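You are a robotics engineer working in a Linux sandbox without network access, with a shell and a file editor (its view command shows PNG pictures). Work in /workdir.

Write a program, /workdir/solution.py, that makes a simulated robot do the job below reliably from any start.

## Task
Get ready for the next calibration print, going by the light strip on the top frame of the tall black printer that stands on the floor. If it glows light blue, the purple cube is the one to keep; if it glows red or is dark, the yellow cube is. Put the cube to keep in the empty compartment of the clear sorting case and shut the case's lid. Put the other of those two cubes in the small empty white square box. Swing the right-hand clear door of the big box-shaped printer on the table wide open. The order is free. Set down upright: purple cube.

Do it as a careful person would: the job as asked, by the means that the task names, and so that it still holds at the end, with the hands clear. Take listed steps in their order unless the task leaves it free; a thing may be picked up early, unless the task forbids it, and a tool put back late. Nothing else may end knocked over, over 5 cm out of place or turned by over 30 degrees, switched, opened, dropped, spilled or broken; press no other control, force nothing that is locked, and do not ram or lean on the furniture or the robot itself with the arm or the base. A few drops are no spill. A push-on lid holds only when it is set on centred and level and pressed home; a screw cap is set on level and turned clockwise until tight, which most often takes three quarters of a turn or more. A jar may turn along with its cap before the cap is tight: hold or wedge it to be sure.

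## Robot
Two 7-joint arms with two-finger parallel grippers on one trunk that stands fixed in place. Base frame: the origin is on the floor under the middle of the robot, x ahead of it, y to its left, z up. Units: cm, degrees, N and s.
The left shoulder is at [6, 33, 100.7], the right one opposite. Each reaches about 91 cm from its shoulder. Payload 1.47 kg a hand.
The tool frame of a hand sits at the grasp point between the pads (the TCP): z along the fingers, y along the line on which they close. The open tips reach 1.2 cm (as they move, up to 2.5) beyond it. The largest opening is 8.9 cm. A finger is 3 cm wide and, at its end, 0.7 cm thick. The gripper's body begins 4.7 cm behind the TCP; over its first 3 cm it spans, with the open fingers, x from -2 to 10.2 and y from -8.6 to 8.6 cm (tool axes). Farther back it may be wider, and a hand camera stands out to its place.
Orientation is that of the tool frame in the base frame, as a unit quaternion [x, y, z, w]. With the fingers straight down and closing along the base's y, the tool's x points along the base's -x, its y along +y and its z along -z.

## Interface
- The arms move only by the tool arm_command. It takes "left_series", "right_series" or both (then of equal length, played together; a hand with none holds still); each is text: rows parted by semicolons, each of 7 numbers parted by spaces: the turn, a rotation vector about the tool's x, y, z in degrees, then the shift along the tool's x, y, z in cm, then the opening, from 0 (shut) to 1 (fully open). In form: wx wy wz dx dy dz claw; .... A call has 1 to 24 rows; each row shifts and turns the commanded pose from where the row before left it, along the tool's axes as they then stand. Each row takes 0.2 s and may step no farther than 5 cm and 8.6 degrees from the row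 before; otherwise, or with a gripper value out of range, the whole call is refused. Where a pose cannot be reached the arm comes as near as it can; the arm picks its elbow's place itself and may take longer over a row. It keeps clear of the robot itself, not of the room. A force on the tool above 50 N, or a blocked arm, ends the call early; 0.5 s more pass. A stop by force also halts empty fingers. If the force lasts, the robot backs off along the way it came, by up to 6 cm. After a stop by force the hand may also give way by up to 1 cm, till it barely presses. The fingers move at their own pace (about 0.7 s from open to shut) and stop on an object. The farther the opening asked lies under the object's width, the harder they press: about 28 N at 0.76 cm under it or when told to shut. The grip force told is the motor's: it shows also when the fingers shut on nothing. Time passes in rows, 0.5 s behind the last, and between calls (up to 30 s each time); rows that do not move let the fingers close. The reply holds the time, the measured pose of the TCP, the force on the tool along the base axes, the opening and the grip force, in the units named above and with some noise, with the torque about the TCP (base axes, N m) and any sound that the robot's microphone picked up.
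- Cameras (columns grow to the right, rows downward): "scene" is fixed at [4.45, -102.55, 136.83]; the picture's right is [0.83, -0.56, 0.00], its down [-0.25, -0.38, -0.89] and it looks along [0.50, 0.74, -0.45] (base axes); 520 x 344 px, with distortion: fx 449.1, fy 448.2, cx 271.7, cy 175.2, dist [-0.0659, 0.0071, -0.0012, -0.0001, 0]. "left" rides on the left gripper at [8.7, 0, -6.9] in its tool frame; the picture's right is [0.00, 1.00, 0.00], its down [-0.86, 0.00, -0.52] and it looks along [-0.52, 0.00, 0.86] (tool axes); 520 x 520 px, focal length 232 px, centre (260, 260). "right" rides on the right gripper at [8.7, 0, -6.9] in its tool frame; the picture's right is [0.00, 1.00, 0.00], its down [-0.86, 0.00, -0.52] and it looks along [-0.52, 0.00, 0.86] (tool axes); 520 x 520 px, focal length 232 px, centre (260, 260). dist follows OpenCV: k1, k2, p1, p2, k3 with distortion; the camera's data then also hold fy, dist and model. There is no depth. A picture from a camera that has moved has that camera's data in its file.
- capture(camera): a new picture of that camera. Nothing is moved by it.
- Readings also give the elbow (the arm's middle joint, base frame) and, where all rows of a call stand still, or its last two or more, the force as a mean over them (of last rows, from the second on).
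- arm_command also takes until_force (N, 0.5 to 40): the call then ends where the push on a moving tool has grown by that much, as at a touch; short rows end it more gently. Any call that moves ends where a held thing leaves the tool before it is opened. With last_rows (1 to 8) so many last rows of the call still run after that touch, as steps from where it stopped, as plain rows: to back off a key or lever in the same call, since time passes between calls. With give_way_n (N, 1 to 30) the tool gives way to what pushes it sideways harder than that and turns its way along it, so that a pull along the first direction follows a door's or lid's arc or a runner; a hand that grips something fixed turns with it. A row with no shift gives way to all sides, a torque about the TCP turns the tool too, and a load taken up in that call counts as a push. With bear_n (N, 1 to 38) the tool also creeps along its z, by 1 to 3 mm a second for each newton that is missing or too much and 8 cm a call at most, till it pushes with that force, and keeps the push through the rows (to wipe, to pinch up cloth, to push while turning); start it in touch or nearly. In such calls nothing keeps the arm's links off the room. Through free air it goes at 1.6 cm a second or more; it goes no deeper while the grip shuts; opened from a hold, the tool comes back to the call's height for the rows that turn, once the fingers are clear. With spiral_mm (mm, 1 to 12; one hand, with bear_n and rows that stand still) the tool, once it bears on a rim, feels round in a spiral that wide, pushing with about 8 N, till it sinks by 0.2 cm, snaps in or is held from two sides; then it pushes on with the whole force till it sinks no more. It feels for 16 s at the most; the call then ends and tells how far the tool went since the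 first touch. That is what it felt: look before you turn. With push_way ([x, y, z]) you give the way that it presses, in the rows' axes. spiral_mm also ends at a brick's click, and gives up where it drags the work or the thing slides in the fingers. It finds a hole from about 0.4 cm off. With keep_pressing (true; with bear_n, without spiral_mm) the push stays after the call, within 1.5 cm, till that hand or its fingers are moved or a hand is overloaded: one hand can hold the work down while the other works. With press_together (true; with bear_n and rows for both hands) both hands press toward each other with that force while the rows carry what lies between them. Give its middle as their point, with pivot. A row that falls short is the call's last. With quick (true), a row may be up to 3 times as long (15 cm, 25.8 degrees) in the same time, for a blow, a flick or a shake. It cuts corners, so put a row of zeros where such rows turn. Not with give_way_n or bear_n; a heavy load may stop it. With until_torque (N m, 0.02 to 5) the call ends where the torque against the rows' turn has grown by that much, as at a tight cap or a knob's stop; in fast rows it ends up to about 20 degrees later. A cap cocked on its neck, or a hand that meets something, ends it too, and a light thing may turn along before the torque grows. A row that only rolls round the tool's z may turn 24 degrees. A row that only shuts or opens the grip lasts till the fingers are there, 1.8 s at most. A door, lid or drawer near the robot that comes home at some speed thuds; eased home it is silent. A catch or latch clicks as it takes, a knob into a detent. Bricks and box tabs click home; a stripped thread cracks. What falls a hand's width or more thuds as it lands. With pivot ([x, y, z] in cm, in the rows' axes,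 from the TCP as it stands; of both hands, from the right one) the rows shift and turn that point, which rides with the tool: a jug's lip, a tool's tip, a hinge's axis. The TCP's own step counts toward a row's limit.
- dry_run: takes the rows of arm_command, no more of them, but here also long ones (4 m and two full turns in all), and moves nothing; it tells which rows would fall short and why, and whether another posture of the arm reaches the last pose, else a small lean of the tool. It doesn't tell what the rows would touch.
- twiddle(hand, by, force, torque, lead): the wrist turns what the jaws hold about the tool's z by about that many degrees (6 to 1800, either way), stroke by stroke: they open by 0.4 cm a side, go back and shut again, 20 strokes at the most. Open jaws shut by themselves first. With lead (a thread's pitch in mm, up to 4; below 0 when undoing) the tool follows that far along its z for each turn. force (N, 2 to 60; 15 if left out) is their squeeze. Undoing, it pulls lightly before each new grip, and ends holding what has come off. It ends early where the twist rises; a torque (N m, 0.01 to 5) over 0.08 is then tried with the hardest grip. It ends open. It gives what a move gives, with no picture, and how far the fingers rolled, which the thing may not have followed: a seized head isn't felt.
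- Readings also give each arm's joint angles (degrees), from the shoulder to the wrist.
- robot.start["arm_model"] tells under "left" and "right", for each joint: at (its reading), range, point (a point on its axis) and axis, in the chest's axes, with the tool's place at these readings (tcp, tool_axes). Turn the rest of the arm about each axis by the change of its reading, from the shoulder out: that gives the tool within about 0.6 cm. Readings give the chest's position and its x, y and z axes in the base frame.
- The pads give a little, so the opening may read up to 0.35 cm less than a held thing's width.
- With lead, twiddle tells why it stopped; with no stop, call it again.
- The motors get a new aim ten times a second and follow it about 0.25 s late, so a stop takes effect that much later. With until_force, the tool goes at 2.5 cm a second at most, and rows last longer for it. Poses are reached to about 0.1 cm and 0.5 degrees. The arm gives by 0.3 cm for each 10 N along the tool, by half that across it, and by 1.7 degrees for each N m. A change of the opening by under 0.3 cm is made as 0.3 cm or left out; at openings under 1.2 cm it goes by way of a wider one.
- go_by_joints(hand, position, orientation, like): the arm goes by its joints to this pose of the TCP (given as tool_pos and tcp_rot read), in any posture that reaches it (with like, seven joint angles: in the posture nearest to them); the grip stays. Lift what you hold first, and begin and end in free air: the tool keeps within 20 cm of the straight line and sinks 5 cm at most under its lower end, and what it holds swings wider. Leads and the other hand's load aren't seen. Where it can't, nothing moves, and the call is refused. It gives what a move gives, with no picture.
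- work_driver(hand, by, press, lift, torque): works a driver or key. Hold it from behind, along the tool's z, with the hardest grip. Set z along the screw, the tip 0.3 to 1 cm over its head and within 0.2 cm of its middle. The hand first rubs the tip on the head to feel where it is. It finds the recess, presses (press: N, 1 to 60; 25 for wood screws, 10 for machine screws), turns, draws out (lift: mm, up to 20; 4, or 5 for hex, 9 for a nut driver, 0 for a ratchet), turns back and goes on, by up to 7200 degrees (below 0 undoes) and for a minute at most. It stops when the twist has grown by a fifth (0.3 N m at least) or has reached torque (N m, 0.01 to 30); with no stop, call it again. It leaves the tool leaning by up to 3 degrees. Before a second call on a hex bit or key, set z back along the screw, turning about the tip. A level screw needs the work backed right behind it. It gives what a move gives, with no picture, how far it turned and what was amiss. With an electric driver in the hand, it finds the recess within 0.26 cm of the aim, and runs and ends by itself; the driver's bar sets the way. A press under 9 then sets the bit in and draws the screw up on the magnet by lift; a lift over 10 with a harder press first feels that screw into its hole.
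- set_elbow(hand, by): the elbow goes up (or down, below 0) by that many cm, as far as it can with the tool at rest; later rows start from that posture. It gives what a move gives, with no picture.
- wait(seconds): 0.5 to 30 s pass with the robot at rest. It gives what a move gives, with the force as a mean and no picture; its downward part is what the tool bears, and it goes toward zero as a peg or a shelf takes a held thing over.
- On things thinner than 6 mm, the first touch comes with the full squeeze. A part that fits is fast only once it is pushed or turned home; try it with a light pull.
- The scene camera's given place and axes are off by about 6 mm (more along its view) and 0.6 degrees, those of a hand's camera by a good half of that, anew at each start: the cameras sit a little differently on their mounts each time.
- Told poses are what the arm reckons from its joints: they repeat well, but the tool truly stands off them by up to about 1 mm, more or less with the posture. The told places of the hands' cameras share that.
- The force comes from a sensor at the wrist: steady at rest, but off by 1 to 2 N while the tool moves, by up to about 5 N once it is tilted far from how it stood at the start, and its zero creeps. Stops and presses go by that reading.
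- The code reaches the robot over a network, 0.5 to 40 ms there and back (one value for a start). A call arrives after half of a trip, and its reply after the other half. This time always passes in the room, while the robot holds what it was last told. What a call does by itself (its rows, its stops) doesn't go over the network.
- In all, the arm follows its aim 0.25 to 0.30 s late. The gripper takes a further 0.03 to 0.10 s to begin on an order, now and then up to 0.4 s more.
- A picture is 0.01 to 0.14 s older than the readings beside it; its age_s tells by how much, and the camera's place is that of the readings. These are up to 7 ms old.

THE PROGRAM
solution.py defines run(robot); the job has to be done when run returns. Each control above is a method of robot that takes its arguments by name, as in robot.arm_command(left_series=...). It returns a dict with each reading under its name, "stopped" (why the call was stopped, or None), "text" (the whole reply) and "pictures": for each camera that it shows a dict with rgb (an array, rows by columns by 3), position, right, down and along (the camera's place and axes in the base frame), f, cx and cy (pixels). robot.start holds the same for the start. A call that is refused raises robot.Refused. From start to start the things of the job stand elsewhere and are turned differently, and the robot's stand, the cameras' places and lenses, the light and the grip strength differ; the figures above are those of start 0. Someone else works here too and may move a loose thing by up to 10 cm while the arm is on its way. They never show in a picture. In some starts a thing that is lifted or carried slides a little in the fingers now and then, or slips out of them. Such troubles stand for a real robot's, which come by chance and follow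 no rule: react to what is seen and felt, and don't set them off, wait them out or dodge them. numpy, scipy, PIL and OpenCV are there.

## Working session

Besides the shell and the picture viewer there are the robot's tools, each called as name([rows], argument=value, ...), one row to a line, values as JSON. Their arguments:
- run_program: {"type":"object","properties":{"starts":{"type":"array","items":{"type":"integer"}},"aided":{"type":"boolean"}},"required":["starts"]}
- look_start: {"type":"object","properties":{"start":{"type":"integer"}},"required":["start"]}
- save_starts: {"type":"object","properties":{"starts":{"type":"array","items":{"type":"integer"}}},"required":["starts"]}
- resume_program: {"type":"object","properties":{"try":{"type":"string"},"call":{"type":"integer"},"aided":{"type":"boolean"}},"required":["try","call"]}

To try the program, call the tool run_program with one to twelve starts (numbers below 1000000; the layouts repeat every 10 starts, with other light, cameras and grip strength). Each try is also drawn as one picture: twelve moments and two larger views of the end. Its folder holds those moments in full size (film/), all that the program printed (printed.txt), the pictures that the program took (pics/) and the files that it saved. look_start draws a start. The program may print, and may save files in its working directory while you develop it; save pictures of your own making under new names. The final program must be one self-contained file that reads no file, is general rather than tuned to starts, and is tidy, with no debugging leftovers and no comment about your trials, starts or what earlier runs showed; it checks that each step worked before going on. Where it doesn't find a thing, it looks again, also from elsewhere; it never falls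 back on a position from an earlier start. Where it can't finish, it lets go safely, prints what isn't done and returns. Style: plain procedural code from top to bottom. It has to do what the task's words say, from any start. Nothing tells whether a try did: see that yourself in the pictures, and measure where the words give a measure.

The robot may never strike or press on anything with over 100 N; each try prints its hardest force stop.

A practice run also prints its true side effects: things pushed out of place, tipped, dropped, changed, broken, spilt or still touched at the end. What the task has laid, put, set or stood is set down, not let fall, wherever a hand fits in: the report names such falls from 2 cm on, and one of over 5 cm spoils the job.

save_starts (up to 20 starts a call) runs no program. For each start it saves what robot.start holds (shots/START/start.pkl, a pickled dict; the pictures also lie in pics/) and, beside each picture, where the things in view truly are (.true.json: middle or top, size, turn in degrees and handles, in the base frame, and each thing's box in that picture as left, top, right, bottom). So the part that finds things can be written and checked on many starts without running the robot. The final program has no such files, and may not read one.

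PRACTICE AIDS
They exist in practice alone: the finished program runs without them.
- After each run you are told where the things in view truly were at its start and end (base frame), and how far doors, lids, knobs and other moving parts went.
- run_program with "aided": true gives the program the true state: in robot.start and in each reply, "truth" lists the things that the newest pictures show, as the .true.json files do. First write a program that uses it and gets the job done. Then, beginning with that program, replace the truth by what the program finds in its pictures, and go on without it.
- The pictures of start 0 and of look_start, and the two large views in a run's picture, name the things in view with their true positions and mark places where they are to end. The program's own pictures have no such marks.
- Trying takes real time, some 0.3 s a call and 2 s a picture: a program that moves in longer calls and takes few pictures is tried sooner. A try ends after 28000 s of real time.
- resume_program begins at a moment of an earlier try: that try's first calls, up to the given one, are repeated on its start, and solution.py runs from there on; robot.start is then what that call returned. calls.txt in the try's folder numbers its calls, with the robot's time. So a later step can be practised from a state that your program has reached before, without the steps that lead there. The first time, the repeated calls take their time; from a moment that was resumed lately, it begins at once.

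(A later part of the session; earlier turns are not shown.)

View /workdir/v/a.png

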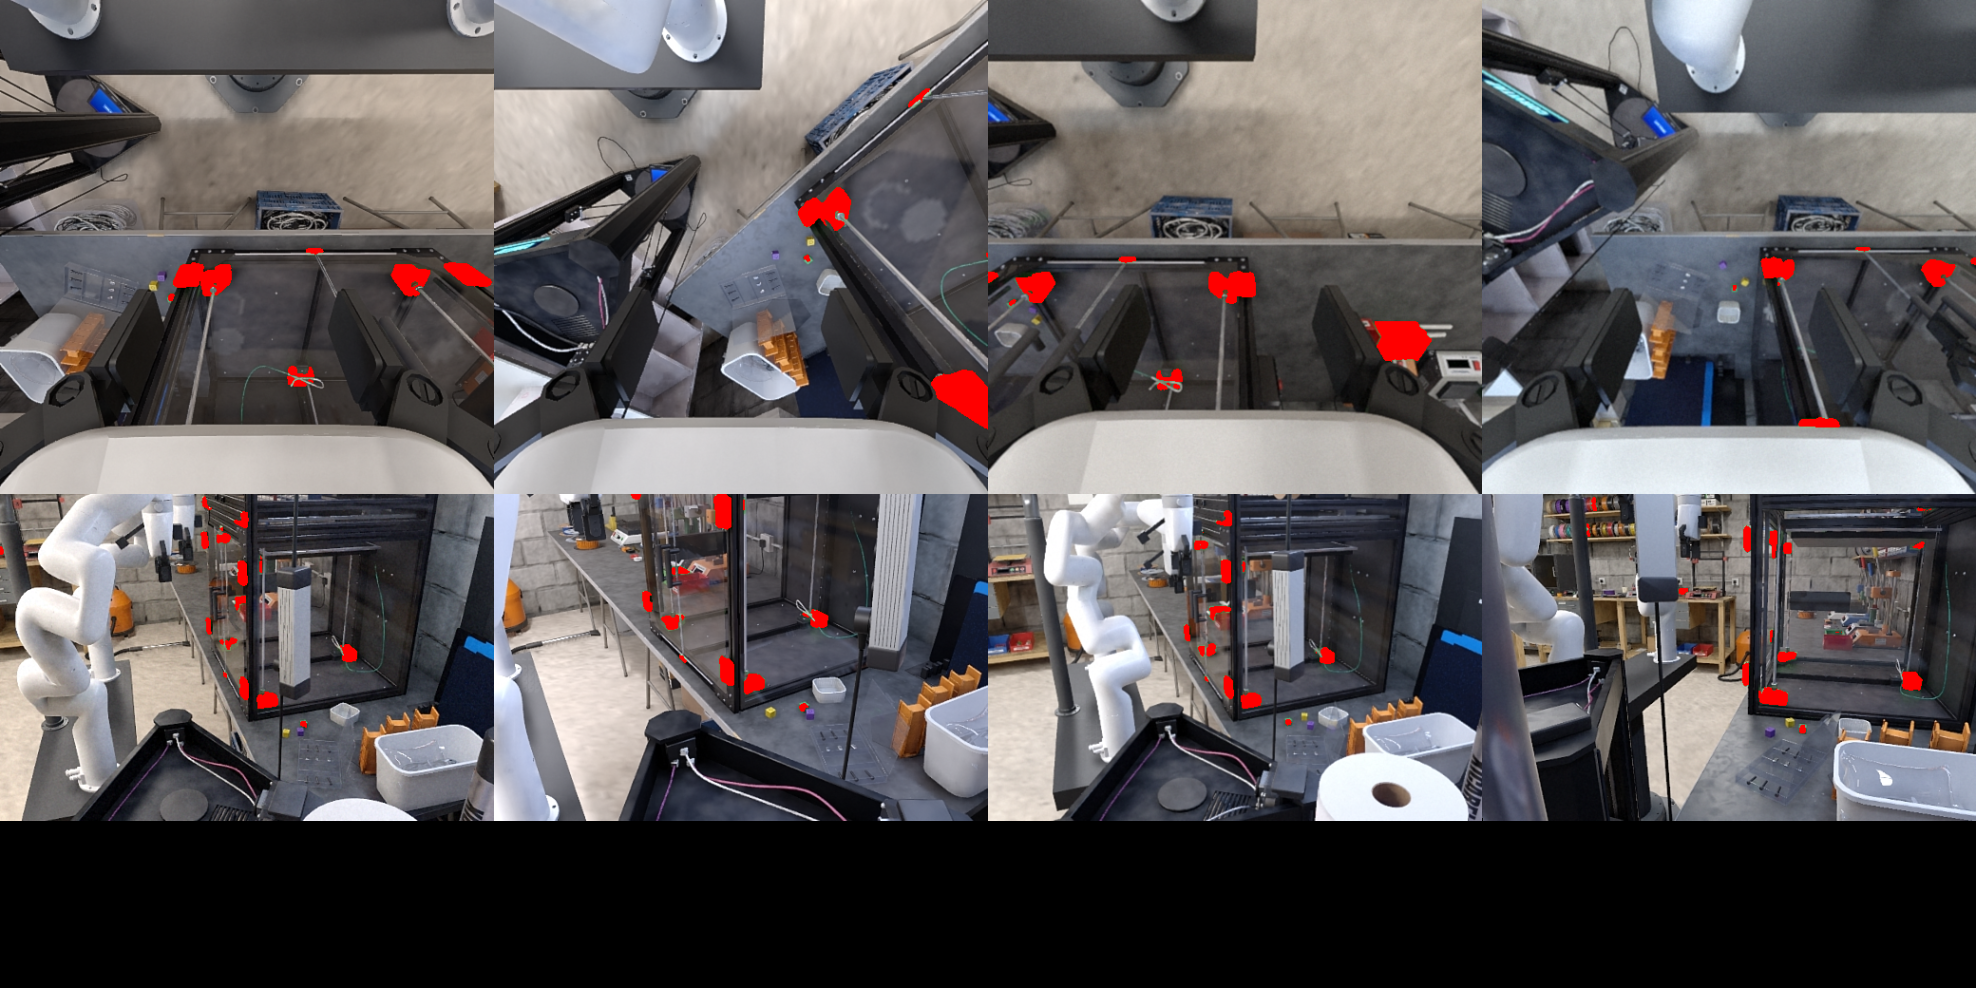

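```bash
mkdir -p /workdir/parts; cd /workdir; cat > parts/10_head.py <<'E'
"""Sort two test cubes by the delta printer's light strip, shut the sorting case, open the box printer's door.

Units are cm, degrees and N. "Room" coordinates are tied to the box printer and are found from the pictures.
"""
import cv2
import numpy as np
from scipy.optimize import minimize
from scipy.spatial.transform import Rotation

HANDS = ("left", "right")
UP = np.array([0.0, 0.0, 1.0])
RNG = np.random.default_rng(0)

NOW = {}     # the robot's latest readings
WORLD = {}   # what has been found so far: the room's pose, the cubes, the box, the case, the door


class Trouble(Exception):
    """A step that could not be carried out."""


def unit(v):
    v = np.asarray(v, float)
    return v / np.linalg.norm(v, axis=-1, keepdims=True)


def turn(axis, angle):
    """Rotation matrices about one axis, for one angle or an array of them."""
    x, y, z = axis
    k = np.array([[0, -z, y], [z, 0, -x], [-y, x, 0]], float)
    a = np.radians(np.asarray(angle, float))[..., None, None]
    return np.eye(3) + np.sin(a) * k + (1 - np.cos(a)) * (k @ k)


def about_z(angle):
    return turn((0, 0, 1), angle)


def about_y(angle):
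    return turn((0, 1, 0), angle)


def rotate(rot, v):
    return (rot @ np.asarray(v, float)[..., None])[..., 0]


def flip(rot):
    return np.swapaxes(rot, -1, -2)


def turn_between(a, b):
    """Rotation vectors (radians, base axes) that take orientations a to b."""
    return Rotation.from_matrix(b @ flip(a)).as_rotvec()


def grid(*ranges):
    """All combinations of the given values, one array for each range."""
    return [g.ravel() for g in np.meshgrid(*[np.asarray(r, float) for r in ranges], indexing="ij")]


def wrap(angle, period=360.0):
    return (angle + period / 2) % period - period / 2


def pointing(heading, tilt, flipped=0):
    """Tool with level jaws, leaning by tilt from straight down so that its fingers point along heading.

    The camera is on the lower side; flipped puts it on the upper side.
    """
    return about_z(heading) @ about_y(180 - np.asarray(tilt, float)) @ about_z(180 * np.asarray(flipped, float))


E
cat > parts/20_arm.py <<'E'
# ---------------------------------------------------------------- the arms' geometry

# Right arm stretched upright, measured from its shoulder. The left arm is its mirror image.
JOINT_AXES = [(0, 0, 1), (0, 1, 0)] * 3 + [(0, 0, 1)]
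JOINT_POINTS = np.array([[0, 0, 0], [0, 0, 0], [0, 0, 29.3], [5.25, 0, 29.3],
                         [-2.5, 0, 63.55], [-2.5, 0, 63.55], [-10.1, 0, 73.25]])
TCP_POINT = np.array([-10.1, 0, 88.23])
JOINT_SIGNS = {"left": np.array([-1, 1, -1, 1, -1, 1, -1]), "right": np.ones(7)}
JOINT_LOW = np.array([-170, -112, -170, 25, -170, -90, -170])
JOINT_HIGH = np.array([170, 114, 170, 172, 170, 172, 170])
JOINT_LEVERS = np.radians([60, 70, 45, 55, 24, 28, 11])   # cm of sweep for each degree

# Link, two end points, radius.
LINK_SHAPES = [
    (0, (0, 0, -24), (0, 0, -12), 5.2),
    (1, (0, 0, -8), (0, 0, 0), 5.3), (1, (0, 3.5, 0), (0, 7.2, 0), 5.3),
    (2, (0, 7.6, 4), (0, 7.2, 12.5), 5.2), (2, (0, 3.5, 12.5), (0, 0, 12.5), 5.0), (2, (0, 0, 16), (0, 0, 20), 4.5),
    (3, (1, 0, 24), (5.25, 2.2, 29.3), 4.8), (3, (5.25, -2, 29.3), (5.25, -6.3, 29.3), 5.0),
    (4, (2.5, -6.5, 33), (-2.5, -6.2, 38.5), 4.8), (4, (-2.5, -3, 38.5), (-2.5, 0, 38.5), 4.6),
    (5, (-2.5, 0, 42), (-2.5, 0, 49), 4.4), (5, (-2.5, -2.5, 52.5), (-2.5, -5, 57), 3.9),
    (5, (-2.5, -5, 60.3), (-2.5, -4.8, 63.55), 3.9),
    (6, (-2.5, -1, 63.55), (-2.5, 2.2, 63.55), 4.0), (6, (-6.3, 1, 63.7), (-6.3, 1, 66.5), 4.2),
    (6, (-10.1, 0, 63.3), (-10.1, 0, 72.5), 4.2)]
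# Gripper body and camera as balls in the tool frame.
HAND_BALLS = [(0, 2, -12.8, 3.8), (0, -2, -12.8, 3.8), (0, 2.3, -9.8, 3.5), (0, -2.3, -9.8, 3.5),
              (0, 3, -7, 2.8), (0, 0, -7, 2.8), (0, -3, -7, 2.8), (0, 4.6, -15.7, 1.5), (0, -4.6, -15.7, 1.5),
              (-4.5, 0, -9.2, 2.5), (9.2, 0, -7.5, 2.2), (6.5, 0, -9.3, 1.3), (4.5, 0, -10.5, 1.3)]
FULL_OPENING = 8.9


def shoulder(hand):
    return np.array([6.0, 33.0 if hand == "left" else -33.0, NOW["chest position"][2]])


def link_frames(hand, q):
    """Frames of links 0 to 7 for rows of joint angles. The last one is the tool frame."""
    q = np.atleast_2d(q) * JOINT_SIGNS[hand]
    rots, places = [np.broadcast_to(np.eye(3), (len(q), 3, 3))], [np.broadcast_to(shoulder(hand), (len(q), 3))]
    for axis, point, angle in zip(JOINT_AXES, JOINT_POINTS, q.T):
        rot = rots[-1] @ turn(axis, angle)
        places.append(places[-1] + rots[-1] @ point - rot @ point)
        rots.append(rot)
    places[7] = places[7] + rots[7] @ TCP_POINT
    rots[7] = rots[7] * [-1, -1, 1]
    return rots, places


def tool_pose(hand, q):
    rots, places = link_frames(hand, q)
    return places[7], rots[7]


def postures(hand, pos, rot, step=5.0):
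    """Joint angles that reach the given tool poses, and the index of the pose that each row reaches."""
    pos, rot = np.reshape(pos, (-1, 3)), np.reshape(rot, (-1, 3, 3))
    index, q7 = grid(range(len(pos)), np.arange(-168, 169, step))
    index, q7 = index.astype(int), q7 + RNG.uniform(-step / 2, step / 2, len(q7))
    rot6 = (rot * [-1, -1, 1])[index] @ about_z(-q7)
    span = pos[index] + rot6 @ (JOINT_POINTS[5] - TCP_POINT) - shoulder(hand)
    upper, fore = JOINT_POINTS[3], JOINT_POINTS[4] - JOINT_POINTS[3]
    bend = ((span ** 2).sum(1) - upper @ upper - fore @ fore) / (2 * np.linalg.norm(upper) * np.linalg.norm(fore))
    q4 = np.degrees(np.arccos(np.clip(bend, -1, 1)) + np.arccos(unit(upper) @ unit(fore)))
    local = about_y(-q4) @ upper + fore
    wrist_axis = rot6[:, :, 1]
    across = span - wrist_axis * (span * wrist_axis).sum(1, keepdims=True)
    share = local[:, 2] / (np.linalg.norm(across, axis=1) + 1e-9)
    keep = (abs(bend) < 1) & (abs(share) < 1)
    index, q7, q4, rot6, span, local, wrist_axis, across, share = (
        a[keep] for a in (index, q7, q4, rot6, span, local, wrist_axis, across, share))
    found = []
    for side in (1, -1):
        aside = side * np.sqrt(1 - share ** 2)[:, None] * np.cross(wrist_axis, unit(across))
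        z4 = share[:, None] * unit(across) + aside
        x4 = (span - local[:, 2:] * z4) / local[:, :1]
        rot4 = np.stack([x4, np.cross(z4, x4), z4], axis=-1)
        a, b = rot4 @ about_y(-q4), flip(rot4) @ rot6
        q5, q6 = np.arctan2(-b[:, 0, 1], b[:, 1, 1]), np.arctan2(-b[:, 2, 0], b[:, 2, 2])
        for lean in (1, -1):
            q1, q3 = np.arctan2(lean * a[:, 1, 2], lean * a[:, 0, 2]), np.arctan2(lean * a[:, 2, 1], -lean * a[:, 2, 0])
            q2 = lean * np.arccos(np.clip(a[:, 2, 2], -1, 1))
            found.append(np.degrees(np.c_[q1, q2, q3, np.radians(q4), q5, q6, np.radians(q7)]))
    q, index = np.concatenate(found) * JOINT_SIGNS[hand], np.tile(index, 4)
    keep = slack(q) > 0
    return q[keep], index[keep]


def slack(q):
    """Degrees to the nearest joint limit."""
    return np.minimum(q - JOINT_LOW, JOINT_HIGH - q).min(-1)


def follow(hand, q, pos, rot):
    """The postures that the least joint motion leads to at nearby tool poses, and how far these are missed."""
    q = np.array(np.atleast_2d(q), float)
    for last in (False, False, False, True):
        rots, places = link_frames(hand, q)
        error = np.c_[pos - places[7], 20 * turn_between(rots[7], rot)]
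        if last:
            return q, np.linalg.norm(error, axis=1)
        axes = np.stack([rots[j] @ JOINT_AXES[j] * JOINT_SIGNS[hand][j] for j in range(7)], axis=1)
        arms = np.stack([places[7] - places[j] - rots[j] @ JOINT_POINTS[j] for j in range(7)], axis=1)
        jac = np.concatenate([np.cross(axes, arms), 20 * axes], axis=2)
        change = np.degrees(rotate(jac, np.linalg.solve(flip(jac) @ jac + 0.5 * np.eye(6), error[..., None])[..., 0]))
        q = np.clip(q + change / np.maximum(1, abs(change).max(1, keepdims=True) / 12), JOINT_LOW, JOINT_HIGH)


def tip_reach(opening):
    """How far the fingertips stand beyond the TCP: the linkage carries them outward as they close."""
    return float(np.interp(opening, [0, 2, 4, 6, 7.5, 8.9], [2.5, 2.47, 2.33, 2.02, 1.67, 1.2]))


def hand_balls(opening):
    """Balls round the gripper in the tool frame, and which of them belong to the fingers' pads."""
    half, tip = opening / 2, tip_reach(opening)
    links = [(0, s * y, z, r) for s in (1, -1) for y, z, r in
             [(half + 1.1, tip - 4.3, 1.5), (3.2 + 0.75 * half, tip - 6.2, 1.5), (5.6 + 0.4 * half, -6.6, 1.3)]]
    pads = [(x, s * (half + r), tip - back, r + 0.05) for s in (1, -1) for x in (-1.1, 0, 1.1)
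            for back, r in [(0.35, 0.35), (1.6, 0.55), (2.8, 0.6)]]
    balls = np.array(HAND_BALLS + links + pads, float)
    return balls, np.arange(len(balls)) >= len(balls) - len(pads)


def arm_balls(hand, q, opening):
    """Middles (postures x balls x 3), radii and link numbers of the balls round an arm. The pads count as link 8."""
    rots, places = link_frames(hand, q)
    mirror = [1, -1 if hand == "left" else 1, 1]
    middles, radii, links = [], [], []
    for link, a, b, radius in LINK_SHAPES:
        points = np.linspace(a, b, 2 + int(np.linalg.norm(np.subtract(a, b)) / 4.3)) * mirror
        middles.append(points @ flip(rots[link]) + places[link][:, None])
        radii += [radius] * len(points)
        links += [link] * len(points)
    balls, pads = hand_balls(opening)
    middles.append(balls[:, :3] @ flip(rots[7]) + places[7][:, None])
    return np.concatenate(middles, axis=1).astype(np.float32), np.r_[radii, balls[:, 3]], np.r_[links, 7 + pads]


E
cat > t3.py <<'E'
exec(open('parts/10_head.py').read()+open('parts/20_arm.py').read())
import pickle,time
s=pickle.load(open('shots/0/start.pkl','rb'));NOW.update(s)
for h in HANDS:
    q=np.array(s[h+'_joint angles']);p,R=tool_pose(h,q);print(p,s[h+'_tool_pos'],Rotation.from_matrix(R).as_quat())
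    t=time.time();Q,i=postures(h,p,R,1);print(len(Q),time.time()-t)
    P,RR=tool_pose(h,Q);print(abs(P-p).max(),abs(RR-R).max(),Q[abs(Q-q).max(1).argmin()].round(1),q)
t=time.time();c,r,l=arm_balls('right',np.tile(q,(2000,1)),4);print(c.shape,time.time()-t)
q=np.array([44.8,-49.9,0,99.8,0.3,15.3,-0.2]);p,R=tool_pose('right',q)
print(follow('right',follow('right',q,p+[0,0,2.5],R)[0],p+[0,0,5],R))
E
python3 t3.py
```

```text
[[ 31.64887099  -4.58214971 116.8059185 ]] [31.62, -4.6, 116.75] [[ 8.65075662e-05  9.99999994e-01 -8.52946598e-06 -7.21649952e-05]]
203 0.0012392997741699219
4.4758465378436085e-08 1.0172669168956165e-09 [  77.6   -1.2  -21.6   84.9   -0.4   96.2 -124. ] [ 5.080e+01 -1.100e+00  4.800e+00  8.490e+01  1.000e-01  9.620e+01
 -1.244e+02]
[[ 26.55863733 -28.7374273  126.60980911]] [26.54, -28.75, 126.63] [[-5.99460948e-04  9.99999734e-01  3.98966980e-04 -1.20141504e-04]]
461 0.0012073516845703125
1.2176570862720837e-09 1.8569588575156892e-11 [  65.7  -41.4  -20.2   94.5  -16.   124.1 -138.9] [  64.8  -41.2  -20.    94.5  -15.7  123.9 -139.5]
(2000, 80, 3) 0.013036012649536133
(array([[ 4.47744485e+01, -4.13063258e+01, -5.82355959e-03,
         8.40843515e+01,  2.82992754e-01,  2.24219916e+01,
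        -1.63168157e-01]]), array([6.56749963e-06]))
```

```bash
cd /workdir; cat > parts/30_room.py <<'E'
# ---------------------------------------------------------------- what is in the way

TABLE_TOP = 72.0
# Furniture in room coordinates: low corner, high corner.
FURNITURE = {
    "table": ((49.3, -78, 60), (125, 200, TABLE_TOP)),
    "printer": ((53.8, -20.1, 72), (118.5, 47, 174)),
    "right hinges": ((52.6, -19.8, 80), (54, -14, 129)),
    "left hinges": ((52.6, 41, 80), (54, 46.6, 129)),
    "top flap": ((51.5, -20, 134), (54, 47, 150)),
    "left handle": ((49.7, 15.9, 99), (54, 17.7, 112.5)),
    "bins": ((79.3, -58, 72), (113, -51.5, 86)),
    "tub": ((79.5, -82, 72), (114, -56.5, 86)),
    "boards": ((112, -75, 72), (125, -20, 135)),
    "socket bar": ((46.5, -73, 111), (54, -64.5, 138)),
    "socket cable": ((49.3, -70.3, 138), (51.8, -67.8, 220)),
    "cord": ((47.3, -67.6, 0), (49.5, -65.4, 113)),
    "shelves": ((0, -160, 0), (125, -93, 135)),
    "ceiling": ((-200, -200, 205), (200, 200, 220))}
DELTA_POSTS = np.array([[26.8, -49.9], [4.6, -85.5], [46.5, -87.0]])
DELTA_TOP = 98.0
# The robot's own stand, in the base frame.
STAND = {"plate": ((-17, -45, 68), (17.5, 45, 74)), "mast": ((-13.5, -3.5, 74), (-6.5, 3.5, 170))}

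DOOR_HINGE = np.array([53.5, -16.9, 0.0])
DOOR_WIDTH, DOOR_BOTTOM, DOOR_TOP, DOOR_STOP = 30.4, 74.5, 133.0, 120.0
DOOR_INSET = 0.6                             # from the hinge line back to the pane's middle
HANDLE = np.array([-2.9, 26.9, 105.8])       # middle of the bar, from the hinge line of the shut door

CUBE_SIZE = 2.0
BOX_WIDTH, BOX_HEIGHT = 8.4, 3.5
# The case's frame: origin on the table under the middle of the hinge, x toward the front, y along the hinge.
CASE_DEPTH, CASE_LENGTH, CASE_HEIGHT, CASE_FLOOR = 13.0, 20.0, 2.4, 0.3


def in_room(points):
    """Room coordinates to base coordinates."""
    return np.asarray(points, float) @ about_z(WORLD["room"][2]).T + [*WORLD["room"][:2], 0]


def to_room(points):
    return (np.asarray(points, float) - [*WORLD["room"][:2], 0]) @ about_z(WORLD["room"][2])


def block(origin, rot, low, high):
    """A box given by two corners in a frame, as middle, axes and half sizes."""
    return origin + rotate(rot, np.add(low, high) / 2), rot, np.subtract(high, low) / 2


def door_frame(angle):
    return WORLD["hinge"], about_z(WORLD["room"][2] + np.asarray(angle, float))


def door_blocks(angle):
    frame = door_frame(angle)
    return {"door": block(*frame, (DOOR_INSET - 0.3, 0, DOOR_BOTTOM), (DOOR_INSET + 0.3, DOOR_WIDTH, DOOR_TOP)),
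            "handle": block(*frame, HANDLE - [0.8, 0.8, 6.7], HANDLE + [3.2, 0.8, 6.7])}


def thing_frame(name):
    x, y, yaw = WORLD[name]
    return np.array([x, y, TABLE_TOP]), about_z(yaw)


def lid_frame(angle):
    origin, rot = thing_frame("case")
    return origin + CASE_HEIGHT * UP, rot @ about_y(-np.asarray(angle, float))


def lid_block(angle):
    return block(*lid_frame(angle), (0, -CASE_LENGTH / 2, 0), (CASE_DEPTH + 0.3, CASE_LENGTH / 2, 0.3))


def obstacles():
    """Everything known to be in the way, by name, as blocks in the base frame."""
    room = in_room([0, 0, 0]), about_z(WORLD["room"][2])
    found = {name: block(*room, *corners) for name, corners in FURNITURE.items()}
    found.update({name: block(np.zeros(3), np.eye(3), *corners) for name, corners in STAND.items()})
    for k in range(3):
        a, b = DELTA_POSTS[k], DELTA_POSTS[(k + 1) % 3]
        frame = in_room([*a, 0]), room[1] @ about_z(np.degrees(np.arctan2(*(b - a)[::-1])))
        length = np.linalg.norm(b - a)
        found[f"delta side {k}"] = block(*frame, (-3.5, -4.3, 0), (length + 3.5, 4.3, DELTA_TOP))
    found["delta middle"] = block(*room, (14, -90, 0), (42, -64, DELTA_TOP + 2))
    found.update(door_blocks(WORLD["door"]))
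    for name in ("purple", "yellow", "green"):
        if name in WORLD:
            found[name] = block(*thing_frame(name), (-1, -1, 0), (1, 1, CUBE_SIZE + 0.1))
    if "box" in WORLD:
        half = BOX_WIDTH / 2
        found["box"] = block(*thing_frame("box"), (-half, -half, 0), (half, half, BOX_HEIGHT))
    if "case" in WORLD:
        half = CASE_LENGTH / 2
        found["case"] = block(*thing_frame("case"), (0, -half, 0), (CASE_DEPTH, half, CASE_HEIGHT))
        found["lid"] = lid_block(WORLD["lid"])
    return found


def block_gap(middles, radii, middle, rot, half):
    """Gaps between balls (postures x balls) and one block, which may stand differently for each posture."""
    middle, rot, half = (np.asarray(a, np.float32) for a in (middle, rot, half))
    local = abs((middles - middle[..., None, :]) @ rot) - half
    outside = np.maximum(local, 0)
    return np.sqrt(np.einsum("...i,...i", outside, outside)) - radii.astype(np.float32)


def ball_gaps(a, a_radii, b, b_radii):
    square = (a * a).sum(-1)[..., None] + (b * b).sum(-1)[..., None, :] - 2 * a @ flip(b)
    return np.sqrt(np.maximum(square, 0)) - (a_radii[:, None] + b_radii).astype(np.float32)


def clearance(hand, q, opening=None, without=(), touching=(), close=False, extra=()):
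    """The least gap between an arm and everything else, for rows of joint angles.

    Obstacles named in without are left out, and those in touching are left out for the pads. extra holds more
    blocks. close credits the gripper with some room, as its place is known far better than the elbow's.
    """
    opening = NOW[hand + "_opening"] if opening is None else opening
    middles, radii, links = arm_balls(hand, q, opening)
    credit = (np.where(links == 8, 1.7, np.where(links == 7, 0.8, 0)) * close).astype(np.float32)
    low, high = middles.min((0, 1)), middles.max((0, 1))
    least = np.full(len(middles), 10.0)
    for name, shape in [*obstacles().items(), *(("extra", shape) for shape in extra)]:
        middle, rot, half = shape
        reach = abs(rot) @ half + 12
        if name in without or np.any((middle + reach < low) | (middle - reach > high)):
            continue
        use = (links > (1 if name in STAND else 0)) & ((links < 8) | (name not in touching))
        least = np.minimum(least, (block_gap(middles[:, use], radii[use], *shape) + credit[use]).min(1))
    near, far = links <= 5, (links >= 3) & (links <= 7)
    apart = (links[far][None] - links[near][:, None] >= 3) | ((links[near] == 5)[:, None] & (links[far] == 7))
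    own = ball_gaps(middles[:, near], radii[near], middles[:, far], radii[far])
    least = np.minimum(least, own[:, apart].min(1) + 2.0)
    if "other arm" not in without:
        other = HANDS[1 - HANDS.index(hand)]
        theirs, their_radii, their_links = arm_balls(other, joints(other), NOW[other + "_opening"])
        use = np.all((theirs[0] > low - 16) & (theirs[0] < high + 16), axis=1) & (their_links < 8)
        if use.any():
            gaps = ball_gaps(middles[:, links > 0], radii[links > 0], theirs[0, use], their_radii[use])
            least = np.minimum(least, gaps.min((1, 2)) - 1.0)
    return least


E
cat > parts/40_move.py <<'E'
# ---------------------------------------------------------------- moving

TRAVEL_GAP = 3.0


def order(robot, control, **arguments):
    """Use one of the robot's controls and keep its readings."""
    try:
        reply = getattr(robot, control)(**arguments)
    except robot.Refused as why:
        raise Trouble(f"{control} was refused: {why}")
    NOW.update(reply)
    return reply


def joints(hand):
    return np.array(NOW[hand + "_joint angles"], float)


def hand_pose(hand):
    return np.array(NOW[hand + "_tool_pos"], float), Rotation.from_quat(NOW[hand + "_tcp_rot"]).as_matrix()


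def sweep(a, b):
    """Roughly how far, in cm, the arm's parts travel between two postures."""
    return np.linalg.norm((np.asarray(b) - a) * JOINT_LEVERS, axis=-1)


def between(a, b):
    return np.linspace(a, b, 2 + int(sweep(a, b) / 1.5))


def plan_path(hand, goal, **scene):
    """Postures from the present one to the goal, with clear straight joint moves between them."""
    ends = np.array([joints(hand), goal])
    end_gaps = clearance(hand, ends, **scene)

    def clear_part(a, b, gap):
        q = between(a, b)
        need = np.minimum(gap, (end_gaps - 0.3 + 0.04 * sweep(q[:, None], ends)).min(1))
        good = np.cumprod(clearance(hand, q, **scene) >= need).astype(bool)
        return q[good], good[-1]

    for gap in (TRAVEL_GAP, 0.6 * TRAVEL_GAP):
        path = list(ends) if clear_part(*ends, gap)[1] else grow_trees(ends, lambda a, b: clear_part(a, b, gap))
        if path is not None:
            break
    else:
        raise Trouble(f"no clear way for the {hand} arm")
    for _ in range(60 if len(path) > 2 else 0):
        dense = [(k, q) for k in range(len(path) - 1) for q in between(path[k], path[k + 1])]
        (i, a), (j, b) = (dense[n] for n in sorted(RNG.integers(len(dense), size=2)))
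        if i < j and clear_part(a, b, gap)[1]:
            path = path[:i + 1] + [a, b] + path[j + 1:]
    short = [0]
    while short[-1] < len(path) - 1:
        start = short[-1]
        short.append(next((k for k in range(len(path) - 1, start + 1, -1) if clear_part(path[start], path[k], gap)[1]),
                          start + 1))
    return [path[k] for k in short]


def grow_trees(ends, clear_part):
    """Grow a tree of postures from each end until the two meet."""
    trees = [[(end, None)] for end in ends]

    def extend(tree, target):
        parent = int(sweep(np.array([node for node, _ in tree]), target).argmin())
        q, whole = clear_part(tree[parent][0], target)
        for node in ([*q[8:-1:8], q[-1]] if whole else q[4:-2:8]):
            tree.append((node, parent))
            parent = len(tree) - 1
        return whole

    def branch(tree):
        nodes, k = [], len(tree) - 1
        while k is not None:
            nodes.append(tree[k][0])
            k = tree[k][1]
        return nodes

    for attempt in range(900):
        one, other = trees[attempt % 2], trees[1 - attempt % 2]
        size = len(one)
        around = one[RNG.integers(size)][0] if attempt % 3 else ends.mean(0)
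        extend(one, np.clip(around + RNG.normal(0, RNG.choice([12, 30, 60]), 7), JOINT_LOW, JOINT_HIGH))
        if len(one) > size and extend(other, one[-1][0]):
            return branch(trees[0])[::-1] + branch(trees[1])[1:]
    return None


def travel(robot, hand, goal, **scene):
    """Bring an arm to a posture through free air."""
    for _ in range(6):
        path = plan_path(hand, goal, **scene)
        stops = [q for a, b in zip(path, path[1:])
                 for q in np.linspace(a, b, 2 + int(max(sweep(a, b) / 26, abs(b - a).max() / 45)))[1:]]
        for k, q in enumerate(stops):
            pos, rot = tool_pose(hand, q)
            reply = order(robot, "go_by_joints", hand=hand, position=pos[0].tolist(),
                          orientation=Rotation.from_matrix(rot[0]).as_quat().tolist(), like=q.tolist())
            if reply["stopped"]:
                raise Trouble(f"the {hand} arm was stopped on its way: {reply['stopped']}")
            if k == len(stops) - 1:
                return
            planned = clearance(hand, between(q, stops[k + 1]), **scene).min()
            if clearance(hand, between(joints(hand), stops[k + 1]), **scene).min() < min(planned - 0.7, 1.5):
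                break
    raise Trouble(f"the {hand} arm keeps straying from its way")


def glide(start_pos, start_rot, pos, rot, step=1.5):
    """Poses along a straight move, the start left out."""
    spin = turn_between(start_rot, rot)
    count = int(max(np.linalg.norm(pos - start_pos) / step, np.degrees(np.linalg.norm(spin)) / min(7, 4 * step))) + 1
    shares = np.arange(1, count + 1)[:, None] / count
    return start_pos + shares * (pos - start_pos), Rotation.from_rotvec(shares * spin).as_matrix() @ start_rot


def run_poses(robot, hand, places, rots, opening, **options):
    """Lead the tool through a list of poses, one row each. Returns the reply of the last call."""
    for first in range(0, len(places), 24):
        pos, rot = hand_pose(hand)
        rows = []
        for next_pos, next_rot in zip(places[first:first + 24], rots[first:first + 24]):
            spin = Rotation.from_matrix(rot.T @ next_rot).as_rotvec(degrees=True)
            rows.append(" ".join(f"{v:.4f}" for v in (*spin, *rot.T @ (next_pos - pos), opening / FULL_OPENING)))
            pos, rot = next_pos, next_rot
        reply = order(robot, "arm_command", **{hand + "_series": "; ".join(rows)}, **options)
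        if reply["stopped"]:
            break
    return reply


def move(robot, hand, pos, rot, opening, step=1.5, **options):
    return run_poses(robot, hand, *glide(*hand_pose(hand), pos, rot, step), opening, **options)


def set_opening(robot, hand, opening):
    return order(robot, "arm_command", **{hand + "_series": f"0 0 0 0 0 0 {opening / FULL_OPENING:.4f}"})


def merit(hand, q, gap, enough=3.5):
    """How good postures are to go to: roomy, near, and away from joint limits and singular postures."""
    return (np.minimum(gap, enough) - 0.012 * sweep(joints(hand), q) - 0.06 * np.maximum(0, 15 - slack(q))
            - 0.06 * np.maximum(0, 12 - abs(q[:, 1])) - 0.04 * np.maximum(0, 15 - abs(q[:, 5])))


def some(count, limit):
    return np.sort(RNG.permutation(count)[:limit])


# ---------------------------------------------------------------- aiming a hand camera

CAMERA_PLACE = np.array([8.7, 0, -6.9])
CAMERA_SIGHT = unit([-0.38, 0, 0.925])   # a line of sight that passes between the fingers' tips and the picture's top


def viewpoint(hand, target, toward_eye, distances, spread):
    """The best posture for a hand's camera to see the target from within spread degrees of a direction."""
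    count = 1500
    aside = unit(np.cross(toward_eye, RNG.normal(size=(count, 3))))
    off = np.radians(spread) * np.sqrt(RNG.uniform(size=(count, 1)))
    sight = -(np.cos(off) * unit(toward_eye) + np.sin(off) * aside)
    distance = RNG.uniform(*distances, size=(count, 1))
    right = unit(np.cross(sight, RNG.normal(size=(count, 3))))
    in_tool = np.stack([[0, 1, 0], np.cross(CAMERA_SIGHT, [0, 1, 0]), CAMERA_SIGHT], axis=-1)
    rot = np.stack([right, np.cross(sight, right), sight], axis=-1) @ in_tool.T
    q, index = postures(hand, target - distance * sight - rot @ CAMERA_PLACE, rot, step=12)
    if not len(q):
        return None, -np.inf
    cost = np.degrees(off[index, 0]) / spread + (distance[index, 0] - distances[0]) / np.ptp(distances)
    pick = np.argsort(0.5 * cost - merit(hand, q, 0) + RNG.uniform(0, 1.5, len(q)))[:2500]
    q, cost = q[pick], cost[pick]
    gap = clearance(hand, q)
    score = np.where(gap > 2.0, merit(hand, q, gap) - 0.5 * cost, -np.inf)
    return q[score.argmax()], score.max()


def picture(robot, camera):
    return robot.capture(camera=camera)["pictures"][camera]


def look(robot, hands, target, toward_eye, distances, spread=15):
    """Take a picture of the target with whichever of the hands gets there best."""
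    for wider in (1, 2):
        choices = [viewpoint(hand, target, toward_eye, (distances[0], distances[1] * (0.6 + 0.4 * wider)), spread * wider)
                   for hand in hands]
        best = int(np.argmax([score for _, score in choices]))
        if np.isfinite(choices[best][1]):
            travel(robot, hands[best], choices[best][0])
            return picture(robot, hands[best])
    raise Trouble("no camera can be brought to where it is needed")


E
cat > parts/dev.py <<'E'
import time as _time
np.set_printoptions(precision=2,suppress=True,linewidth=170)
_order=order
def order(robot,control,**a):
    h=a.get('hand') or ('left' if 'left_series' in a else 'right')
    q0=joints(h)
    r=_order(robot,control,**a)
    x=''
    if control=='go_by_joints': x='err %.1f gap %.1f'%(abs(joints(h)-a['like']).max(),clearance(h,joints(h))[0])
    if control=='arm_command': x='rows %d %s'%(a[h+'_series'].count(';')+1,{k:v for k,v in a.items() if 'series' not in k})
    extra=[l for l in r['text'].split('\n') if not any(l.startswith(k) for k in('time','left_','right_','chest','left joints','right joints'))]
    print('  t=%.1f'%NOW['time'],control[:3],h[0],'p',NOW[h+'_tool_pos'],'q',np.round(joints(h)).astype(int),'F',NOW[h+'_contact_force'],'o',NOW[h+'_opening'],'g',NOW[h+'_gripper_force'],x,r['stopped'] or '',extra or '')
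    return r
def truth_world(robot):
    T={}
    for t in robot.start['truth']:
        n=t['name']
        if n=='test cube': n='purple' if t['size'][2]>2.05 else 'yellow'
        T[n]=t
    ax=T['sorting case lid']['axis'];yaw=round((np.degrees(np.arctan2(ax[1],ax[0]))-66)/5)*5
    o=np.array(T['cube printer right door']['pivot'])-about_z(yaw)@DOOR_HINGE
    WORLD.update(room=(o[0],o[1],yaw),door=0.,lid=100.)
    WORLD['hinge']=in_room(DOOR_HINGE)
    for a,b in(('purple','purple'),('yellow','yellow'),('box','mould box')):
        WORLD[a]=(*T[b]['centre'][:2],T[b]['yaw'])
    WORLD['case']=(*T['sorting case lid']['pivot'][:2],yaw+156)
E
cat > x2.py <<'E'
def run(robot):
    NOW.update(robot.start);truth_world(robot);print(WORLD)
    t=_time.process_time()
    R=about_z(WORLD['room'][2])
    def L(tag,*a,**k):
        print(tag,_time.process_time()-t);look(robot,*a,**k)
    L('strip',['right'],in_room([13.4,-65,91]),R@[-0.8,0.5,0.6],(25,35))
    L('delta',['right'],in_room([35,-75,95]),R@[-0.3,0.5,1],(40,60))
    L('table',['right'],in_room([75,-40,72]),R@[-0.5,0,1],(35,45))
    L('case',['right'],in_room([68,-48.5,73]),R@[-0.3,0.1,1],(18,24))
    L('case2',['right'],in_room([68,-48.5,73]),R@[-0.1,0.5,1],(18,24))
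    L('case3',['right'],in_room([72,-50,78]),R@[-1,0.2,0.6],(22,28))
    L('cubes',['right'],np.array([*WORLD['purple'][:2],73]),R@[-0.3,-0.2,1],(16,20))
    L('box',['right'],np.array([*WORLD['box'][:2],73]),R@[-0.5,-0.2,1],(18,24))
    L('handle',['left'],in_room([50.6,10,105.8]),R@[-1,0.3,0.3],(20,26))
    L('handle2',['left'],in_room([50.6,10,105.8]),R@[-0.5,1,0.3],(20,26))
    L('front',['left'],in_room([54,5,120]),R@[-1,0.4,0.3],(45,60))
    L('mast',['left'],np.array([-10,0,140]),[0.6,1,0],(40,60))
E
cat parts/[1-4]0*.py parts/dev.py x2.py > solution.py; python3 -c "import solution"
```

```text
(no output)
```

run_program(starts=[0], aided=true)

```text
start 0: the program ran to its end; ended at 71 s after 59 calls; force stops 0; side effects: none; picture: runs/004_start0/film.png
truly, at the start (base frame, cm): test cube middle [63.4, -29.2, 73.1], turned -94.0 degrees; sorting case compartment top [67.5, -50.8, 72.3], turned -114.0 degrees; sorting case lid middle [75.4, -51.6, 81.0], turned to 100.0 degrees (shut 0.0, open 170.0); test cube middle [67.0, -32.4, 73.0], turned -3.0 degrees; mould box middle [86.3, -32.1, 73.8], turned -116.0 degrees; cube printer right door middle [54.1, -1.0, 103.7], turned to 0.0 degrees (shut 0.0, open 120.0); cube printer left door middle [54.1, 27.7, 103.7], turned to 0.0 degrees (shut 0.0, open 120.0); delta printer plug middle [49.0, -66.6, 115.9], turned -150.0 degrees
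truly, at the end (base frame, cm): test cube middle [63.4, -29.2, 73.1], turned -94.0 degrees; sorting case compartment top [67.5, -50.8, 72.3], turned -114.0 degrees; sorting case lid middle [75.4, -51.6, 81.0], turned to 100.0 degrees (shut 0.0, open 170.0); test cube middle [67.0, -32.4, 73.0], turned -3.0 degrees; mould box middle [86.3, -32.1, 73.8], turned -116.0 degrees; cube printer right door middle [54.1, -1.0, 103.7], turned to 0.0 degrees (shut 0.0, open 120.0); test cube middle [72.0, -28.0, 73.0], turned -90.0 degrees; cap bolt middle [74.3, -42.9, 72.7], turned -98.0 degrees; cap bolt middle [71.1, -41.5, 72.7], turned -106.0 degrees; slot nut middle [72.2, -47.5, 72.5], turned -98.0 degrees; sorting case middle [68.5, -48.5, 73.1], turned -114.0 degrees; hexagon tile middle [88.0, -50.0, 72.1], turned -90.0 degrees; printed post middle [82.0, -55.0, 79.5], turned -106.0 degrees; printed post middle [89.5, -55.0, 80.8], turned -106.0 degrees; cap bolt middle [68.2, -56.6, 72.7], turned -98.0 degrees; printed post middle [98.2, -55.7, 81.2], turned -106.0 degrees
truly, parts that move: sorting case lid turns from 0 (shut) to 170 (open) degrees: 100 at the start, 100 to 100 on the way, 100 at the end; cube printer right door turns from 0 (shut) to 120 (open) degrees: 0 at the start, 0 to 0 on the way, 0 at the end; cube printer left door turns from 0 (shut) to 120 (open) degrees: 0 at the start, 0 to 0 on the way, 0 at the end
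32.17, 81.98] q [ 143  -56 -130  101   35  -13  -78] F [-0.4, -0.3, 0.2] o 8.89 g 0.0 err 5.6 gap 3.0  
  t=47.3 go_ r p [76.93, -33.44, 80.04] q [ 149  -57 -132   98   55  -24  -78] F [-0.4, -0.8, -0.5] o 8.89 g 0.1 err 0.7 gap 3.7  
handle 3.88227265
  t=48.6 go_ l p [36.63, -0.13, 115.79] q [  50  -10    5  100  -14   83 -131] F [0.2, -0.2, 0.0] o 8.89 g 0.0 err 2.9 gap 6.6  
  t=49.7 go_ l p [39.91, 3.95, 115.51] q [  43  -20    9  115  -26   70 -139] F [0.2, -0.2, -0.2] o 8.89 g 0.1 err 0.2 gap 6.8  
  t=50.7 go_ l p [41.13, 7.02, 114.89] q [  39  -30   11  130  -40   56 -146] F [-0.1, -0.1, 0.0] o 8.89 g 0.0 err 0.4 gap 6.9  
  t=51.8 go_ l p [40.4, 8.83, 112.49] q [  35  -39   14  145  -54   43 -153] F [0.6, 0.0, 0.0] o 8.89 g 0.1 err 0.6 gap 6.9  
handle2 4.169359731
  t=53.3 go_ l p [44.99, 8.64, 118.34] q [  35  -38   -1  143  -80   20 -153] F [0.3, -0.1, -0.1] o 8.89 g 0.0 err 0.9 gap 5.8  
  t=54.5 go_ l p [45.23, 10.8, 117.94] q [  37  -38  -17  142 -108   -2 -152] F [0.0, -0.5, 0.1] o 8.89 g 0.2 err 0.6 gap 5.0  
  t=55.8 go_ l p [41.88, 16.61, 111.25] q [  38  -37  -33  141 -133  -24 -152] F [-0.1, -0.5, 0.0] o 8.89 g 0.1 err 1.3 gap 4.5  
front 4.412655894
  t=57.5 go_ l p [39.64, 17.7, 116.58] q [  34  -41  -30  136 -136  -32 -113] F [0.4, -0.1, -0.1] o 8.89 g 0.0 err 0.6 gap 6.7  
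  t=59.0 go_ l p [36.64, 19.22, 121.22] q [  30  -45  -27  133 -137  -40  -75] F [0.4, 0.1, -0.5] o 8.89 g 0.1 err 1.3 gap 7.9  
  t=60.7 go_ l p [32.94, 20.95, 125.12] q [  26  -50  -25  128 -139  -48  -37] F [0.4, -0.4, 0.0] o 8.89 g 0.1 err 2.5 gap 9.2  
  t=62.2 go_ l p [28.69, 22.76, 128.03] q [  22  -54  -23  124 -142  -56    3] F [0.4, -0.3, -0.4] o 8.89 g 0.1 err 2.4 gap 8.2  
  t=63.7 go_ l p [23.99, 24.58, 130.23] q [  20  -58  -20  119 -146  -63   43] F [0.3, -0.2, 0.0] o 8.89 g 0.1 err 1.1 gap 6.7  
mast 4.635808168
  t=65.4 go_ l p [19.54, 22.96, 132.66] q [  25  -61  -21  118 -141  -67    3] F [0.2, -0.2, -0.3] o 8.89 g 0.1 err 2.3 gap 7.8  
  t=66.9 go_ l p [14.81, 22.64, 134.82] q [  34  -64  -22  116 -139  -69  -34] F [0.7, 0.2, -0.3] o 8.89 g 0.1 err 1.5 gap 8.7  
  t=68.4 go_ l p [10.11, 23.64, 136.62] q [  42  -68  -22  114 -137  -71  -70] F [0.8, -0.5, -0.4] o 8.89 g 0.0 err 1.1 gap 8.1  
  t=69.9 go_ l p [5.82, 25.83, 138.03] q [  51  -72  -22  113 -135  -73 -108] F [0.5, -0.7, -0.2] o 8.89 g 0.1 err 0.5 gap 6.7  
  t=71.3 go_ l p [2.2, 29.18, 139.06] q [  59  -75  -22  111 -133  -76 -144] F [0.4, -0.5, -0.4] o 8.89 g 0.1 err 0.4 gap 6.6
```

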